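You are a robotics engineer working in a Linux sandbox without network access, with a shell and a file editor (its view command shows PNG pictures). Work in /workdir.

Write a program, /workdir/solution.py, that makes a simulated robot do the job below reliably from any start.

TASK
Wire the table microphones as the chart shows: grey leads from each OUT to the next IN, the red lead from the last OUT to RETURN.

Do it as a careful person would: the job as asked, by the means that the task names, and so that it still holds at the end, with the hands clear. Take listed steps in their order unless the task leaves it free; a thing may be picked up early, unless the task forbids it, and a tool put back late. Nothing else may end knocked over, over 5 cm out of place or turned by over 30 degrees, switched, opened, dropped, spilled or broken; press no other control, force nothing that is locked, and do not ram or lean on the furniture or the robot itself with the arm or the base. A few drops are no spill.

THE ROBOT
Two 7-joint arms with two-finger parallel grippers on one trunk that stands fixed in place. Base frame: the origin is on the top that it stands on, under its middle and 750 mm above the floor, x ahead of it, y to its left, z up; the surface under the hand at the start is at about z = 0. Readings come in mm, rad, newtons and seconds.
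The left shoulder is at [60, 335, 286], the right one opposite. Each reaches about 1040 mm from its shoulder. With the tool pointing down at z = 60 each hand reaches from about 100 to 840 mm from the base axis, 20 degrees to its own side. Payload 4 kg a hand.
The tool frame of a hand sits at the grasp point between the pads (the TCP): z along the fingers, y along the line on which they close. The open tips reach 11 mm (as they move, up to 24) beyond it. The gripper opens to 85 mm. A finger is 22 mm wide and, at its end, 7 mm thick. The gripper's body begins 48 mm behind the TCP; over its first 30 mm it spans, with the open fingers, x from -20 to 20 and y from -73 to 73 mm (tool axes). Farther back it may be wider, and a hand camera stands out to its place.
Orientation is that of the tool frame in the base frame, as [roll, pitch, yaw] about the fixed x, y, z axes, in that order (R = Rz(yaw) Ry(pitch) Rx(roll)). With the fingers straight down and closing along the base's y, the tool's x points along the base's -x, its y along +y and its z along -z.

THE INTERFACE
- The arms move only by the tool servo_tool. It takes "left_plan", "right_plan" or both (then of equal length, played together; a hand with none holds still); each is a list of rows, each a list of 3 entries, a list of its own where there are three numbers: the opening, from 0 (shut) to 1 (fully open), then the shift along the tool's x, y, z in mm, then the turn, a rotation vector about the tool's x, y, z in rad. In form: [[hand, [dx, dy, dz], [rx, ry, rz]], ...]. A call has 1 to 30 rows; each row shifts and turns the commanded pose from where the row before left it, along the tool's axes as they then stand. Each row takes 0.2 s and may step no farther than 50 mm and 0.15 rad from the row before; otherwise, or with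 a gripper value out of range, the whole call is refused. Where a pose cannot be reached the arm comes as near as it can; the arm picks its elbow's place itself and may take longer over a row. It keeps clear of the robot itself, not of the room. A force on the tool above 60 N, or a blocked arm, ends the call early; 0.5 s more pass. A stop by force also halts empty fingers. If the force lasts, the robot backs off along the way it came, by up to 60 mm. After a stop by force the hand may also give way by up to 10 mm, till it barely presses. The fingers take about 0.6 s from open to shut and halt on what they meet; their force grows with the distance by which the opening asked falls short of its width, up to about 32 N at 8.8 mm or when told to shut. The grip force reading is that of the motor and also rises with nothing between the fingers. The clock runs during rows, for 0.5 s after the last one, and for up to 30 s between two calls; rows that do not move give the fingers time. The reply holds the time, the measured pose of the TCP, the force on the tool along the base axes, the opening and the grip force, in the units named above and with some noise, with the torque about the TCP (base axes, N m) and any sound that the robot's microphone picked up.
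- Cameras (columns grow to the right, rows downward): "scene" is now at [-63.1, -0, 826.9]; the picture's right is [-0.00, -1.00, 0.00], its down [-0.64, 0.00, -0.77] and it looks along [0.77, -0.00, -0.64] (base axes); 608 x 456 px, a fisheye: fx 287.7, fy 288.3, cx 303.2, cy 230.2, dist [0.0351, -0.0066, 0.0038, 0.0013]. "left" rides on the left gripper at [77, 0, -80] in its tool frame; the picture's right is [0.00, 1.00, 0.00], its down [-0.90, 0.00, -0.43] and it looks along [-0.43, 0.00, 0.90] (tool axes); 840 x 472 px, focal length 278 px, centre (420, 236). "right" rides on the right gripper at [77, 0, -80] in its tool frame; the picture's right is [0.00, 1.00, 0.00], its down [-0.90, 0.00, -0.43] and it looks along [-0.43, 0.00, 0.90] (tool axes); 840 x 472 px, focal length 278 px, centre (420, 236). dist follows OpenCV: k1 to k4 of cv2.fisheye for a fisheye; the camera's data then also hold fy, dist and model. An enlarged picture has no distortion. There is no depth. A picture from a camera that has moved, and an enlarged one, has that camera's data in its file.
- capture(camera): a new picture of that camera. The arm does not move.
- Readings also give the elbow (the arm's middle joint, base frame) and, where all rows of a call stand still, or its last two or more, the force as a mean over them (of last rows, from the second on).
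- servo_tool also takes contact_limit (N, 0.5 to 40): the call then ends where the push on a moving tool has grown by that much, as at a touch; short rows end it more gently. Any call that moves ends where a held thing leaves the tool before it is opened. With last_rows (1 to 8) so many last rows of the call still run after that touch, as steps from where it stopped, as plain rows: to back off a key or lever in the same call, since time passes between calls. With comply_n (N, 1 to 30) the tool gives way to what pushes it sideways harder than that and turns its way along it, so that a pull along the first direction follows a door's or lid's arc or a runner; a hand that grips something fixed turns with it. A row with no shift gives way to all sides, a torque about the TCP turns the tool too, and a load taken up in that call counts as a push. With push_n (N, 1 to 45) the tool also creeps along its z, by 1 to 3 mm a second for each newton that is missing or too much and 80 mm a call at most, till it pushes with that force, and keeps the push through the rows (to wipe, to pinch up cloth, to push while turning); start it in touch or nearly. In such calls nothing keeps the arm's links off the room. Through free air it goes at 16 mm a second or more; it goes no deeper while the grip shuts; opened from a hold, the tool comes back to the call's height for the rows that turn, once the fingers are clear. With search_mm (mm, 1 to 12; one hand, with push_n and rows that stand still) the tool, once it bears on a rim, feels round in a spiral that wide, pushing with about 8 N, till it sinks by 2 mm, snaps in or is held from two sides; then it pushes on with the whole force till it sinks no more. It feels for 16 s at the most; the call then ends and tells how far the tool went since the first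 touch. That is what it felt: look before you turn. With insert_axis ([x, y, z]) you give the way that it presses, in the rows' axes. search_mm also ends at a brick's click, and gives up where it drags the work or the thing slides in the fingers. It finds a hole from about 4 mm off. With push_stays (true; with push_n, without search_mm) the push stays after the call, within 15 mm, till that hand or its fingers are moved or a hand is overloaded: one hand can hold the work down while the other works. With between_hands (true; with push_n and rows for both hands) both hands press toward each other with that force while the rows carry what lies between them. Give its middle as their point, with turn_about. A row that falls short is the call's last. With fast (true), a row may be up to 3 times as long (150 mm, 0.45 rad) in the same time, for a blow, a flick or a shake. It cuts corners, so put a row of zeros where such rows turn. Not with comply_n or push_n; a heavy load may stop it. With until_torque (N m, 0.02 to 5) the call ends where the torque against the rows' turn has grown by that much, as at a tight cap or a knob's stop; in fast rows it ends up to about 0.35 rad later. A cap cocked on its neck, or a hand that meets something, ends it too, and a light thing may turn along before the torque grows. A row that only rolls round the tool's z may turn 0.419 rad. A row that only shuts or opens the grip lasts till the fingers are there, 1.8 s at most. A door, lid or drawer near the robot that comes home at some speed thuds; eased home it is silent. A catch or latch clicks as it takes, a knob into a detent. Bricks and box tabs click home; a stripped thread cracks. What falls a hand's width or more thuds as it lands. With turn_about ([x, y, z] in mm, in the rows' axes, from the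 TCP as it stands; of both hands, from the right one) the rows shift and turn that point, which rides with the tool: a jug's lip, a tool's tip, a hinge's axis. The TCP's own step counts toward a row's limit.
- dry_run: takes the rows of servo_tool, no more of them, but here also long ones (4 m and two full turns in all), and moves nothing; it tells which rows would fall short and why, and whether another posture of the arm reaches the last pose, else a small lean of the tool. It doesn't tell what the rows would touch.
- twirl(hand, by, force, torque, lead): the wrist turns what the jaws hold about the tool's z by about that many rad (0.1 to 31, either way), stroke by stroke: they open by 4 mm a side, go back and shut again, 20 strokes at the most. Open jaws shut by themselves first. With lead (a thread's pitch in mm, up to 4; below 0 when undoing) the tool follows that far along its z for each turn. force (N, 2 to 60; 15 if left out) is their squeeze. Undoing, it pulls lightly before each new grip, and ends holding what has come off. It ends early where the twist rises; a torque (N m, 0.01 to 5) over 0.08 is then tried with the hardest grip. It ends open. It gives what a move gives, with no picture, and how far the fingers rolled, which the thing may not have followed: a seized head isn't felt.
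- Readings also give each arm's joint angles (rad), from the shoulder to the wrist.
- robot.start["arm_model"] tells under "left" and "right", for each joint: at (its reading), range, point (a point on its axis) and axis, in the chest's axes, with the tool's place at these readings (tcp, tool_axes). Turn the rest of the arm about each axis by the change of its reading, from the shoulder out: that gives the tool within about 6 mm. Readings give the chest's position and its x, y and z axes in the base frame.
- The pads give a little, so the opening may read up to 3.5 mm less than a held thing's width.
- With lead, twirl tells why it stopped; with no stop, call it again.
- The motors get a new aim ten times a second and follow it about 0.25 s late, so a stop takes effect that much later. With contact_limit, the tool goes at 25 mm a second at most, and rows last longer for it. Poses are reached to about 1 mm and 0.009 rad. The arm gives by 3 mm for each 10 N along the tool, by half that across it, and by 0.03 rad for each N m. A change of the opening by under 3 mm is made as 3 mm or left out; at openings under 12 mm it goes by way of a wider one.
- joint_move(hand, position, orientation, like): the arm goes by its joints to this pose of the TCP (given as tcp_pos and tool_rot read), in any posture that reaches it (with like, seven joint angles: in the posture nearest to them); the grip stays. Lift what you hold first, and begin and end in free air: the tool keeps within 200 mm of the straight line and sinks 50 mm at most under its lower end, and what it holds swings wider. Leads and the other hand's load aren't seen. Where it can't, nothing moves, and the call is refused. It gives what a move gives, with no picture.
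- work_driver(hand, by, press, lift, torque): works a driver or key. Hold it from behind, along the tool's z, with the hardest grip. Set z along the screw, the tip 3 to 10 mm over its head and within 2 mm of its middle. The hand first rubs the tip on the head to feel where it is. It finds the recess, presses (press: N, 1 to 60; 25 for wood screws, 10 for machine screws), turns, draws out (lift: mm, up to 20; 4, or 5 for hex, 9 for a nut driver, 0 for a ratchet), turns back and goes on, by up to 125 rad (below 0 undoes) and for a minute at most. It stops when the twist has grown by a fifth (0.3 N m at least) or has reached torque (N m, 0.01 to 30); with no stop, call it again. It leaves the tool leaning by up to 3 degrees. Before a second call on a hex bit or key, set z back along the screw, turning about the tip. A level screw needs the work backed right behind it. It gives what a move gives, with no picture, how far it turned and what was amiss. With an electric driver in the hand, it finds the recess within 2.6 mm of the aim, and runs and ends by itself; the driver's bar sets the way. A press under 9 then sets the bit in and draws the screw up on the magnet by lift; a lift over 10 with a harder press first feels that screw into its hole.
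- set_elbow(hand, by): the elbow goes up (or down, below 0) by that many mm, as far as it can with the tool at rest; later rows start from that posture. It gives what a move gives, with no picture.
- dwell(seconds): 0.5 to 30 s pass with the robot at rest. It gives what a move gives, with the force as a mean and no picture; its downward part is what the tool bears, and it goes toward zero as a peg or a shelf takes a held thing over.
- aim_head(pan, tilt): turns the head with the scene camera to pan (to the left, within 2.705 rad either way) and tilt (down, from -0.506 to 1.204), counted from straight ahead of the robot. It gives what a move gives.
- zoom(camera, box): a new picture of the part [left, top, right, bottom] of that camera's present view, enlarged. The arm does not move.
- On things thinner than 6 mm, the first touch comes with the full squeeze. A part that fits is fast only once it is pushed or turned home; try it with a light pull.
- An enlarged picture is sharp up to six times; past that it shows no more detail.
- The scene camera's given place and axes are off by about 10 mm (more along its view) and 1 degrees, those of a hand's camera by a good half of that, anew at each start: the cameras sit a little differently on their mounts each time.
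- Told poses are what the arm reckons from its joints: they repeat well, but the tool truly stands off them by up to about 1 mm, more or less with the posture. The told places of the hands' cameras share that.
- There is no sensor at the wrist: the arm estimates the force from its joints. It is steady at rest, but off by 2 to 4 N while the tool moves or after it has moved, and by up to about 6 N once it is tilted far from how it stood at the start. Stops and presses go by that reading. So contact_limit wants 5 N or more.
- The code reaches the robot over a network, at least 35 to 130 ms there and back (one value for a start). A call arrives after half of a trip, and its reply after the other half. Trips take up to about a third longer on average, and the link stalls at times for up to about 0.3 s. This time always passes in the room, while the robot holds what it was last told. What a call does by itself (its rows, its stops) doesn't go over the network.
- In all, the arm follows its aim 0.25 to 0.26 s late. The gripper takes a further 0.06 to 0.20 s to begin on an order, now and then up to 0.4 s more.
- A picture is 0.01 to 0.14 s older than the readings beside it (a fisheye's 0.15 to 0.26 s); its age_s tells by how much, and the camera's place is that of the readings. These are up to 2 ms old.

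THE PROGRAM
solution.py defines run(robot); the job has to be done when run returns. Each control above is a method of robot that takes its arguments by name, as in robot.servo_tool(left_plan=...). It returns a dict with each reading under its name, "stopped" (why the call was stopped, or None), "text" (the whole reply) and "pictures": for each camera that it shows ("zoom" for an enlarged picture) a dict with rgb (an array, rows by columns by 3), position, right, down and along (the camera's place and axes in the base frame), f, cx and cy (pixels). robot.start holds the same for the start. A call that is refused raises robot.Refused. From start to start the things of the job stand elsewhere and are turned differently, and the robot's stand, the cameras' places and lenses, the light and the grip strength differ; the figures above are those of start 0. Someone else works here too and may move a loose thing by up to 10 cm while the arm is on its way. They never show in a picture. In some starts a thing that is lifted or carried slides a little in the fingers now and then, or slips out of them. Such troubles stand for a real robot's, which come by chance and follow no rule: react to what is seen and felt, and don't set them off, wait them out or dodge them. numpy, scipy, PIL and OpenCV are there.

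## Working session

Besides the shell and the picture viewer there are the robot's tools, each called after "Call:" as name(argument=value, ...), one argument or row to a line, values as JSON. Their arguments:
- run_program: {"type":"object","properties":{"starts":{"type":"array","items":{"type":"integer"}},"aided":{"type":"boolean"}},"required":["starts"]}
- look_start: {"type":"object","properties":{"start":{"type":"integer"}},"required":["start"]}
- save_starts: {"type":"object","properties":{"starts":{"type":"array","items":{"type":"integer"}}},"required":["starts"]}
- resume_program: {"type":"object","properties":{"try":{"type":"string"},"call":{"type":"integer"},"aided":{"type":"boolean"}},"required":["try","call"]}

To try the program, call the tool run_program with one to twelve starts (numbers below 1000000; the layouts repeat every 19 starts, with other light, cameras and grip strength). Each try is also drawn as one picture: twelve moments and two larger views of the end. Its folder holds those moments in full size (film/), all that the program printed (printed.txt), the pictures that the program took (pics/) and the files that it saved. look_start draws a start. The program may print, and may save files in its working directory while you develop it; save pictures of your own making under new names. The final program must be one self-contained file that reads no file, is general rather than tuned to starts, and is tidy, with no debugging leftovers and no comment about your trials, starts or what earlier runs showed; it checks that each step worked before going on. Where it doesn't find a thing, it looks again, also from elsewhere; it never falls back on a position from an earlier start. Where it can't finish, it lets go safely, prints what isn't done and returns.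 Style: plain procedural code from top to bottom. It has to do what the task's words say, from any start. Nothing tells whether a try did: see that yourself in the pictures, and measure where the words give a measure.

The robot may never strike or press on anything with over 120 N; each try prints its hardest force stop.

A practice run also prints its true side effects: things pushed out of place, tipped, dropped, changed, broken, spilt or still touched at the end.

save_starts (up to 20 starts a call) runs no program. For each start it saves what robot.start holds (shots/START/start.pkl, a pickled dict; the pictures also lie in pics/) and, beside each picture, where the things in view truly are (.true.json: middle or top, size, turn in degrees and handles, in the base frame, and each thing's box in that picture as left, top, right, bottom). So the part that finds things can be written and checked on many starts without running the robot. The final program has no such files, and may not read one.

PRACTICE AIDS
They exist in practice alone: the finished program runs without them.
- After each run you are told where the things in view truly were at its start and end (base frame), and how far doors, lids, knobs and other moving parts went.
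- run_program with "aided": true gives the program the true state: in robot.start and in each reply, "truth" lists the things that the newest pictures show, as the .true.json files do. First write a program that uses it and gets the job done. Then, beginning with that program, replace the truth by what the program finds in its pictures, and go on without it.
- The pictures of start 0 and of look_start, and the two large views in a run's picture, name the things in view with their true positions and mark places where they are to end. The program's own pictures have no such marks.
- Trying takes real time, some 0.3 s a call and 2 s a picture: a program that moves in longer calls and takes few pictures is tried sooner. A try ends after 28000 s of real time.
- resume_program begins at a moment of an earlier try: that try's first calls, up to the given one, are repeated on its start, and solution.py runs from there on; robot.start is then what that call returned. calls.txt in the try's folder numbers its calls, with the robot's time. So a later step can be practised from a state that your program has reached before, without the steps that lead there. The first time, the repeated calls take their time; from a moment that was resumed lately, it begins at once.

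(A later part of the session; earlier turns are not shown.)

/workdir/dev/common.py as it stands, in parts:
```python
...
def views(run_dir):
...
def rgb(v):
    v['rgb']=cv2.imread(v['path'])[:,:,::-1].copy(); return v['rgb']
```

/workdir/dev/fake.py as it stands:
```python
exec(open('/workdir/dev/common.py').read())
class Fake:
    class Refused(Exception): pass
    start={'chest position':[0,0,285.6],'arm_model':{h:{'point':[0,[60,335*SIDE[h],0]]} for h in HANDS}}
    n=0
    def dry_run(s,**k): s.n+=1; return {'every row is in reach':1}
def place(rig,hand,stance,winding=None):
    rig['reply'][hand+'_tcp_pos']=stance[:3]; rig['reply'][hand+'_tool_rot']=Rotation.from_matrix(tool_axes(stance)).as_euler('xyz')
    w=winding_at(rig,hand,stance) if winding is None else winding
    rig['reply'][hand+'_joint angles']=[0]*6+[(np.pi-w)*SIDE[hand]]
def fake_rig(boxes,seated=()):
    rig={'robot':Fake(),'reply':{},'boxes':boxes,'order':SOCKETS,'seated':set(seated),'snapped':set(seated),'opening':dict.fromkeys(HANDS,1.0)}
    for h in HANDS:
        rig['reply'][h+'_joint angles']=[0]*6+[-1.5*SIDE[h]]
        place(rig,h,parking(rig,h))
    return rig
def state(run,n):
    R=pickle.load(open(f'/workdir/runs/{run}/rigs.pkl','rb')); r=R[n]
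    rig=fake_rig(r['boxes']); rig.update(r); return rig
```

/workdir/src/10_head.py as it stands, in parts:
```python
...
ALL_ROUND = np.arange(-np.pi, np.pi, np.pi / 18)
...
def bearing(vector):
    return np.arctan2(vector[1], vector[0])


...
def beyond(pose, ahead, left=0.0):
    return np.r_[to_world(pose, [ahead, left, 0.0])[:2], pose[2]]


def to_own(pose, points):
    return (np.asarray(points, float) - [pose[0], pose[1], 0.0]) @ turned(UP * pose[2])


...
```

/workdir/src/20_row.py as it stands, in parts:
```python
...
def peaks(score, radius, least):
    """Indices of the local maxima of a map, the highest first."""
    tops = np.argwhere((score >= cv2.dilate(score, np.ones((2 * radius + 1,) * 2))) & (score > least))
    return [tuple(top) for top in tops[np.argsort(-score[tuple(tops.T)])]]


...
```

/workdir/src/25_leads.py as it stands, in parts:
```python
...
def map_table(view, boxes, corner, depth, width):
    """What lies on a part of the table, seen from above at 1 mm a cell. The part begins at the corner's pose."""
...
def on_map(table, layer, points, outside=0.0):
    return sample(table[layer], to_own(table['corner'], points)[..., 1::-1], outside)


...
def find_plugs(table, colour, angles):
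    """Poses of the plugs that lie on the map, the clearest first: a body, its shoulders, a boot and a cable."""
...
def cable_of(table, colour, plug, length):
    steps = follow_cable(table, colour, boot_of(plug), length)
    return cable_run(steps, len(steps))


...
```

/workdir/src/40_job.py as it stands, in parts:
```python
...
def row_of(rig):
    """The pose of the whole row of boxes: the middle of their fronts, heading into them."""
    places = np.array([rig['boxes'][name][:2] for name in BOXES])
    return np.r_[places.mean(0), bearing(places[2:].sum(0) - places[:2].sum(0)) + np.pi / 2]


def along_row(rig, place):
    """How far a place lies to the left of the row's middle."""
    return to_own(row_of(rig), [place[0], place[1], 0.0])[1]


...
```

View /tmp/v.png

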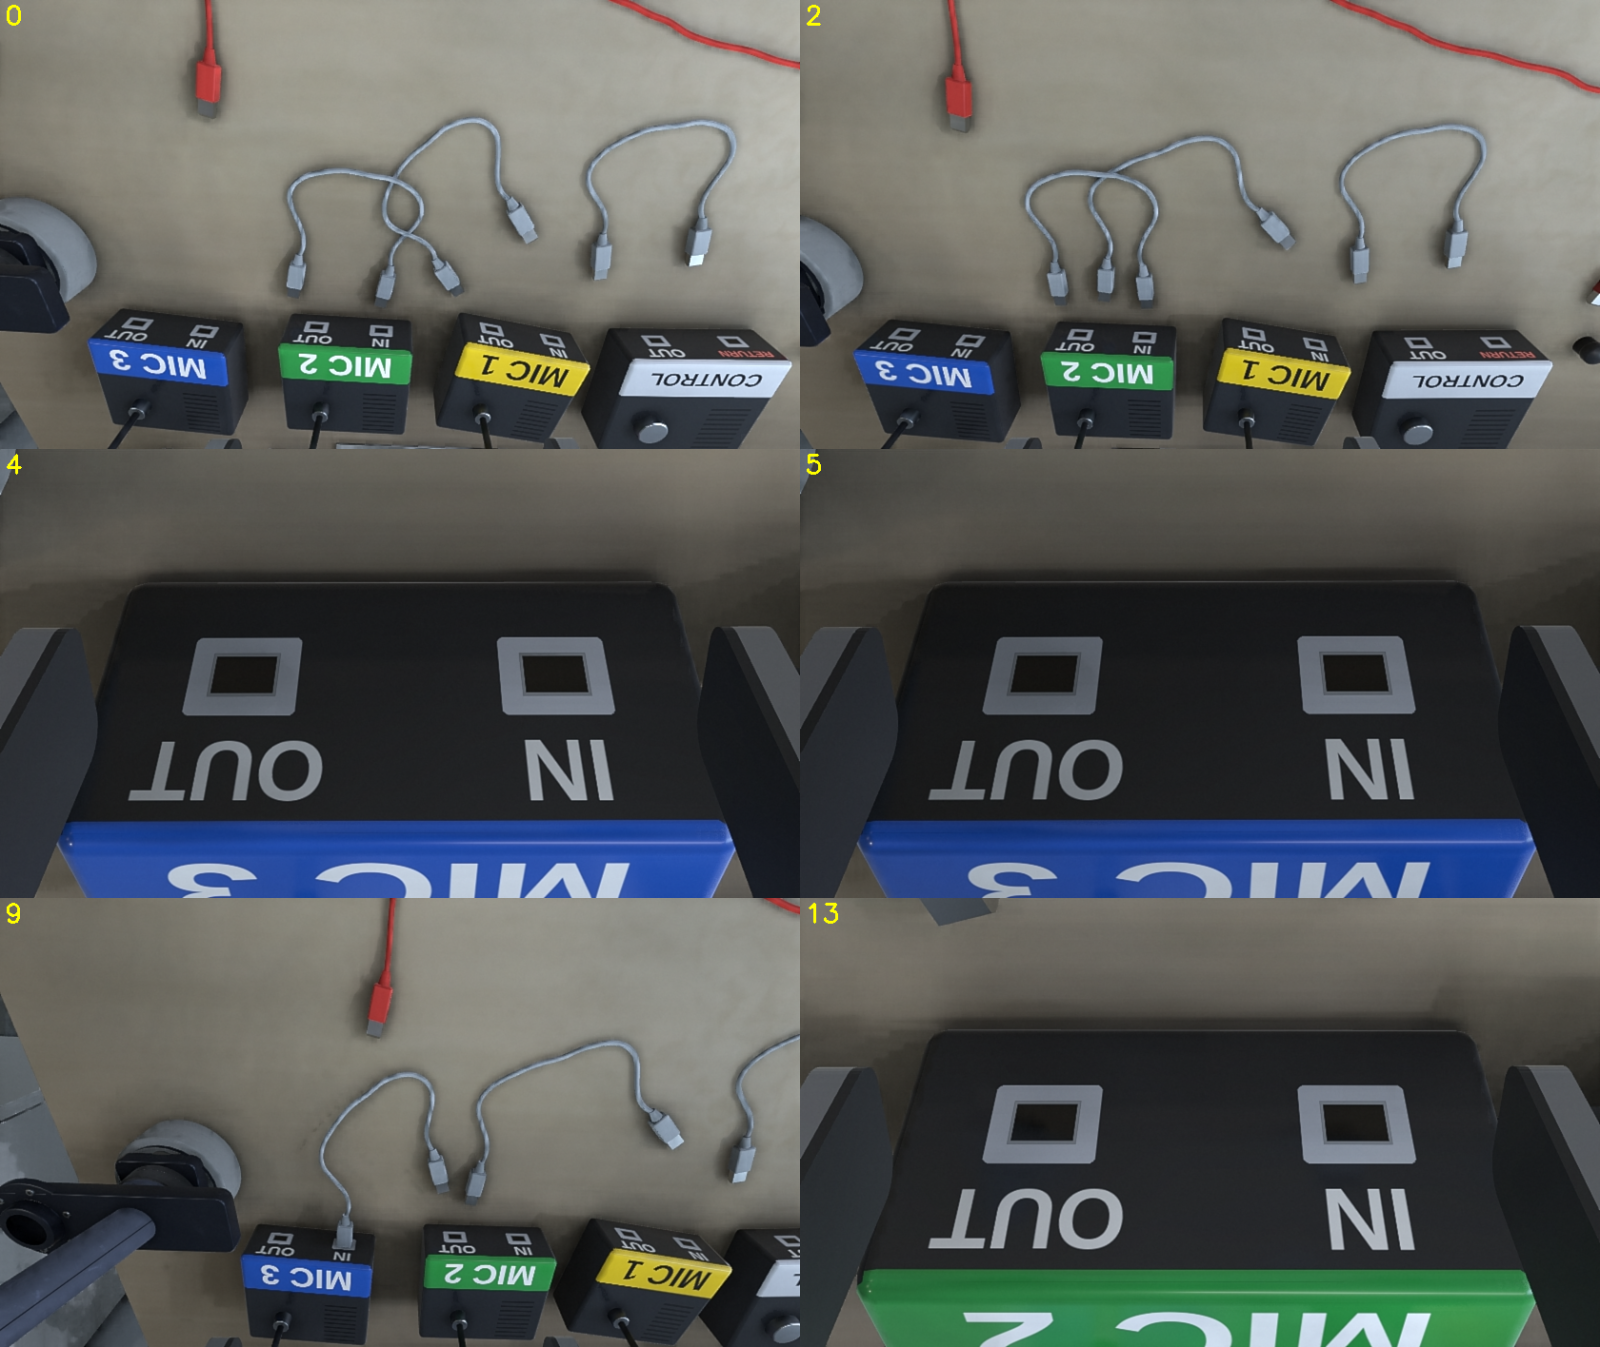

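```bash
cd /workdir && cat > dev/t_x.py <<'E'
exec(open('/workdir/dev/fake.py').read())
def crossings(table, first, second):
    gaps = np.linalg.norm(first[4:-4, None] - second[4:-4], axis=-1)
    out=[]
    for meeting in peaks(-np.float32(gaps), 5, -2.2):
        parts = [run[step:step + 9] for run, step in zip((first, second), meeting)]
        ways=[p[-1]-p[0] for p in parts]
        slant = abs(np.sin(bearing(ways[0]) - bearing(ways[1])))
        if slant<0.2: continue
        lights = [on_map(table, 'light', part[1:-1]).mean() for part in parts]
        out.append((tuple(int(m+4)*3 for m in meeting),round(float(slant),2),round(float(lights[0]-lights[1]),2)))
    return sorted(out)
for run in sys.argv[1:]:
    run,_,i=run.partition(':')
    V=views('/workdir/runs/'+run)
    idx=[int(i)] if i else [k for k,v in enumerate(V) if v['tag']=='survey' and not v['order']]
    for i in idx:
        v=V[i]; rgb(v); rig=fake_rig(v['boxes'])
        row=row_of(rig); m=to_own(row,v['target'])
        table=map_table(v,rig['boxes'],beyond(row,m[0]-200,m[1]-350),420,700)
        plugs=sorted(find_plugs(table,'grey',ALL_ROUND),key=lambda p:along_row(rig,p))
        runs=[cable_of(table,'grey',p,170)*[1,1,0] for p in plugs]
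        r=[(a,b,c) for a,b in itertools.combinations(range(len(plugs)),2) if (c:=crossings(table,runs[a],runs[b]))]
        if r: print(run[4:],i,len(plugs),*r)
E
python dev/t_x.py 030_start35 030_start54 030_start73 030_start92 029_start54:0 026_start35:0 $(cd runs; ls -d 035*) 2>&1 | cut -c1-330
```

```text
start35 0 6 (1, 2, [((33, 36), 0.95, -0.11), ((102, 96), 0.98, 0.14)])
start35 2 6 (0, 1, [((144, 90), 0.56, 0.19)]) (1, 2, [((90, 117), 0.57, -0.19)])
start54 0 6 (1, 2, [((39, 39), 0.95, -0.06), ((105, 102), 0.98, 0.11)])
start54 2 6 (0, 1, [((147, 84), 0.53, 0.09)]) (1, 2, [((84, 114), 0.54, -0.1)])
start73 0 6 (1, 2, [((39, 36), 0.95, -0.05), ((108, 96), 0.97, 0.09)])
start73 2 6 (0, 1, [((147, 87), 0.59, 0.11)]) (1, 2, [((90, 114), 0.55, -0.12)])
start92 0 6 (1, 2, [((39, 36), 0.95, -0.21), ((105, 99), 0.98, 0.14)])
start92 2 6 (0, 1, [((153, 90), 0.47, 0.1)]) (1, 2, [((96, 105), 0.52, -0.11)])
start54 0 6 (1, 2, [((36, 39), 0.94, -0.13), ((102, 102), 0.98, 0.01)])
start35 0 6 (1, 2, [((33, 39), 0.95, -0.03), ((102, 99), 0.98, 0.13)])
start1001 8 6 (3, 4, [((42, 69), 0.64, -0.03)])
start1002 5 6 (2, 4, [((150, 81), 0.99, 0.08)]) (3, 4, [((63, 24), 0.84, 0.07), ((114, 81), 0.99, 0.08)])
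start1002 7 6 (2, 4, [((150, 81), 0.98, 0.09)]) (3, 4, [((60, 24), 0.88, 0.09), ((114, 81), 0.98, 0.07)])
start1002 9 6 (3, 4, [((132, 96), 0.49, -0.09)]) (4, 5, [((96, 129), 0.51, 0.08)])
start1003 5 5 (3, 4, [((57, 96), 0.4, 0.02)])
start1004 0 6 (1, 2, [((36, 39), 0.94, -0.04), ((102, 102), 0.98, 0.07)])
start1004 1 6 (0, 2, [((150, 123), 0.98, 0.11)]) (0, 3, [((150, 141), 0.99, 0.09)]) (1, 2, [((27, 39), 0.93, -0.07), ((111, 123), 0.99, 0.1)]) (1, 3, [((111, 141), 0.99, 0.07)])
start1004 2 6 (1, 2, [((12, 45), 0.97, -0.05), ((90, 132), 0.98, 0.07)]) (1, 3, [((90, 135), 0.98, 0.08)])
start1004 5 6 (0, 2, [((144, 153), 0.75, 0.07)]) (0, 4, [((147, 123), 0.7, 0.08)]) (1, 2, [((126, 153), 0.74, 0.07)]) (1, 4, [((123, 123), 0.69, 0.08)]) (3, 4, [((60, 69), 0.83, -0.02)])
start1004 7 6 (0, 2, [((153, 99), 0.98, 0.05)]) (1, 2, [((36, 33), 0.97, -0.05), ((111, 99), 0.98, 0.07)]) (3, 4, [((120, 102), 0.52, -0.07)]) (4, 5, [((102, 144), 0.25, 0.04)])
start1004 9 6 (0, 1, [((153, 96), 0.62, 0.08)]) (1, 2, [((96, 120), 0.64, -0.09)]) (3, 4, [((120, 99), 0.79, -0.09)]) (4, 5, [((99, 150), 0.77, 0.09)])
start1008 0 5 (3, 4, [((87, 132), 0.4, 0.01)])
```

```bash
cd /workdir && ls && ls runs | tail -30 && wc -l src/*.py && cat src/25_leads.py
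```

```text
__pycache__
build.sh
dev
dump.py
pics
runs
shots
solution.py
src
start0
031_start46
031_start47
031_start48
031_start49
032_start48
033_start50
033_start51
033_start52
033_start53
033_start55
033_start56
033_start59
033_start67
033_start68
033_start72
033_start74
033_start78
034_start72
035_start1000
035_start1001
035_start1002
035_start1003
035_start1004
035_start1005
035_start1006
035_start1007
035_start1008
035_start1009
035_start1010
035_start1011
  251 src/10_head.py
  126 src/20_row.py
  152 src/25_leads.py
  260 src/30_move.py
  572 src/40_job.py
 1361 total


# ---------------------------------------------------------------- finding the leads

def lead_likeness(light, blue, green):
    """How much each pixel looks like a grey lead and like the red one."""
    return ramp(blue, 0.07, 0.22) * ramp(light, -0.95, -0.6), ramp(-green, 0.15, 0.4) * ramp(-blue, 0.2, 0.6)


def disc(diameter):
    return cv2.getStructuringElement(cv2.MORPH_ELLIPSE, (diameter, diameter))


def map_table(view, boxes, corner, depth, width):
    """What lies on a part of the table, seen from above at 1 mm a cell. The part begins at the corner's pose."""
    colours = log_colours(view)
    for name, pose in boxes.items():
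        side = BOX_WIDTH[name] / 2 + 2
        outline = project(view, to_world(pose, corners([-2, BOX_DEPTH[name]], [-side, side], [0, BOX_TOP])))
        cv2.fillConvexPoly(colours, cv2.convexHull(np.int32(np.clip(outline, -9999, 9999))), (np.nan,) * 3)
    points = grid(corner, np.arange(depth), np.arange(width), LYING_HEIGHT)
    colours = np.where(points[..., :1] > 0, sample(colours, project(view, points), np.nan), np.nan)
    seen = np.isfinite(colours[..., 0])
    measures = np.nan_to_num(against_table(colours, np.median(colours[seen], 0) if seen.any() else 0.0))
    grey, red = np.float32(lead_likeness(*measures))
    taken = ~seen | (np.abs(measures[1]) > 0.14) | (measures[0] < -1.0) | (measures[0] > 0.6)
    seam = (cv2.dilate(grey, disc(5)) > 0.5) & (cv2.dilate(red, disc(5)) > 0.5)
    bulky, wide = [cv2.morphologyEx(np.uint8(taken | seam), cv2.MORPH_OPEN, disc(size)) for size in (11, 33)]
    tint = blur(np.abs(measures[1]), 1.0)
    crest = ramp(tint / np.maximum(cv2.dilate(tint, disc(5)), 0.01), 0.6, 0.92)
    return {'corner': corner, 'points': points, 'grey': grey * (1 - wide), 'red': red, 'crest': np.float32(crest),
            'light': np.float32(measures[0]), 'taken': np.float32(taken & seen), 'bulky': np.float32(bulky)}


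def on_map(table, layer, points, outside=0.0):
    return sample(table[layer], to_own(table['corner'], points)[..., 1::-1], outside)


def crossing(table, colour, width):
    """Where a lead of the other colour may hide one of this colour."""
    return cv2.dilate(table['red' if colour == 'grey' else 'grey'], disc(width))


def find_plugs(table, colour, angles):
    """Poses of the plugs that lie on the map, the clearest first: a body, its shoulders, a boot and a cable."""
    pattern = [(0, 0.5, -12, 12, -1, 6), (0, 0.5, -14, -4, 3, 7), (0, 0.2, -28, -15, -1, 2.5),
               (0, -0.4, -27, -19, 6, 11), (0, -0.2, 31, 39, -1, 5), (1, -0.4, -12, 22, 13, 18)]
    layer = np.minimum(table[colour] + (0.75 if colour == 'grey' else 0.4) * crossing(table, colour, 5), 1.0)
    score, angle = match([layer, table['taken']], pattern, angles, 1.0)
    score *= (blur(table[colour], 5.0) > 0.22) & (blur(table['bulky'], 4.0) > 0.7)
    body, plugs = corners(np.arange(-12, 9), np.arange(-5, 6), [0]), []
    for top in peaks(score, 14, 0.75):
        plug = np.r_[table['points'][top][:2], table['corner'][2] + angle[top]]
        if on_map(table, colour, to_world(plug, body)).mean() > OWN_COLOUR[colour]:
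            plugs += [each for each in (plug, plug + [0, 0, np.pi]) if has_cable(table, colour, each)][:1]
    return plugs


def has_cable(table, colour, plug):
    steps = follow_cable(table, colour, boot_of(plug), 48)
    run = cable_run(steps, len(steps)) * [1, 1, 0]
    return (steps[-1][1][0] < 18 and on_map(table, colour, run).mean() > 0.35
            and on_map(table, 'bulky', run, 1.0).mean() < 0.7)


def boot_of(plug):
    """Where the cable leaves a plug, and its heading there."""
    return np.r_[to_world(plug, [BOOT_END, 0, 0])[:2], plug[2] + np.pi]


def follow_cable(table, colour, boot, length):
    """The likeliest runs of the cable that leaves a boot (x, y, heading).

    Gives for each step the runs' ends, their costs and the ends of the step before that they come from.
    """
    table = {**table, 'cable': np.maximum(table[colour] * table['crest'], 0.65 * crossing(table, colour, 3))}
    ends = boot + corners([-2, 0, 2], [-2, 0, 2], np.arange(-0.6, 0.61, 0.2))
    costs, steps = np.zeros(len(ends)), []
    bends = np.array([-0.3, -0.15, -0.05, 0.0, 0.05, 0.15, 0.3])
    for _ in range(int(length / CABLE_STEP)):
        parents = np.repeat(np.arange(len(ends)), len(bends))
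        bend = np.tile(bends, len(ends))
        heading = ends[parents, 2] + bend
        ends = np.c_[ends[parents, :2] + CABLE_STEP * np.c_[np.cos(heading), np.sin(heading)], heading]
        costs = costs[parents] + CABLE_STEP * (1 - on_map(table, 'cable', ends * [1, 1, 0])) + 5 * bend ** 2
        ranked = np.argsort(costs)
        cells = np.round(ends[ranked] / [1.5, 1.5, 0.15]) @ [1e7, 1e3, 1]
        kept = ranked[np.sort(np.unique(cells, return_index=True)[1])[:2500]]
        ends, costs = ends[kept], costs[kept]
        steps.append((ends, costs, parents[kept]))
    return steps


def cable_run(steps, count, index=0):
    """The poses along one of the runs of so many steps."""
    run = []
    for ends, _, parents in reversed(steps[:count]):
        run.insert(0, ends[index])
        index = parents[index]
    return np.array(run)


def cable_of(table, colour, plug, length):
    steps = follow_cable(table, colour, boot_of(plug), length)
    return cable_run(steps, len(steps))


def link_cost(steps, plug):
    """How unlikely it is that a followed grey cable ends at this plug, after its known length."""
    boot = boot_of(plug)[:2]
    return min((costs + np.maximum(np.linalg.norm(ends[:, :2] - boot, axis=1) - 4, 0)
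                + 10 * np.maximum(np.abs(wrap(ends[:, 2] - plug[2])) - 0.5, 0)).min()
               + 0.5 * max(abs((number + 1) * CABLE_STEP - GREY_CABLE) - 10, 0)
               for number, (ends, costs, _) in enumerate(steps))


def crossed_pair(table, plugs):
    """Two grey plugs whose cables cross, the upper one first, or None. The lower cable is shaded at the crossing."""
    runs = [cable_of(table, 'grey', plug, 130) * [1, 1, 0] for plug in plugs]
    for pair in itertools.combinations(range(len(plugs)), 2):
        gaps = np.linalg.norm(runs[pair[0]][3:-3, None] - runs[pair[1]][3:-3], axis=-1)
        for meeting in np.argwhere(gaps < 2.2)[:1]:
            parts = [runs[each][step:step + 7] for each, step in zip(pair, meeting)]
            slant = abs(np.sin(bearing(parts[0][-1] - parts[0][0]) - bearing(parts[1][-1] - parts[1][0])))
            lights = [on_map(table, 'light', part).mean() for part in parts]
            if slant > 0.8 and np.cos(plugs[pair[0]][2] - plugs[pair[1]][2]) > 0:
                return plugs[pair[np.argmax(lights)]], plugs[pair[np.argmin(lights)]]
    return None


def is_covered(table, colour, plug):
    """Whether the red cable lies on a grey plug, or a grey one, which may hang in the air, near a red plug."""
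    if colour == 'grey':
        return on_map(table, 'red', to_world(plug, corners(np.arange(-11, 22), np.arange(-4, 5), [0]))).mean() > 0.08
    return on_map(table, 'grey', to_world(plug, corners(np.arange(-16, 8), np.arange(-20, 21), [0]))).mean() > 0.03


def beside(table, layer, pose, inner, outer):
    """The share of a layer under the fingers' place on either side of a pose, whichever is larger."""
    return max(on_map(table, layer, to_world(pose, corners(np.arange(-18, 8), side * np.arange(inner, outer), [0])),
                      1.0).mean() for side in (1, -1))


def is_seated(view, colour, seat):
    """Whether the picture shows a plug at its seat in a socket; None where the seat is out of view."""
    points = to_world(seat, np.r_[corners(np.arange(-10, 9), [-4, 0, 4], [SOCKET_HEIGHT + 5]),
                                  corners(np.arange(-23, -14), [-1, 0, 1], [SOCKET_HEIGHT + 2])])
    colours = sample(log_colours(view), project(view, points), np.nan)
    if np.isnan(colours).any():
        return None
    grey, red = lead_likeness(*against_table(colours, table_colour(view, seat)))
    return (grey if colour == 'grey' else red).mean() > 0.6
```

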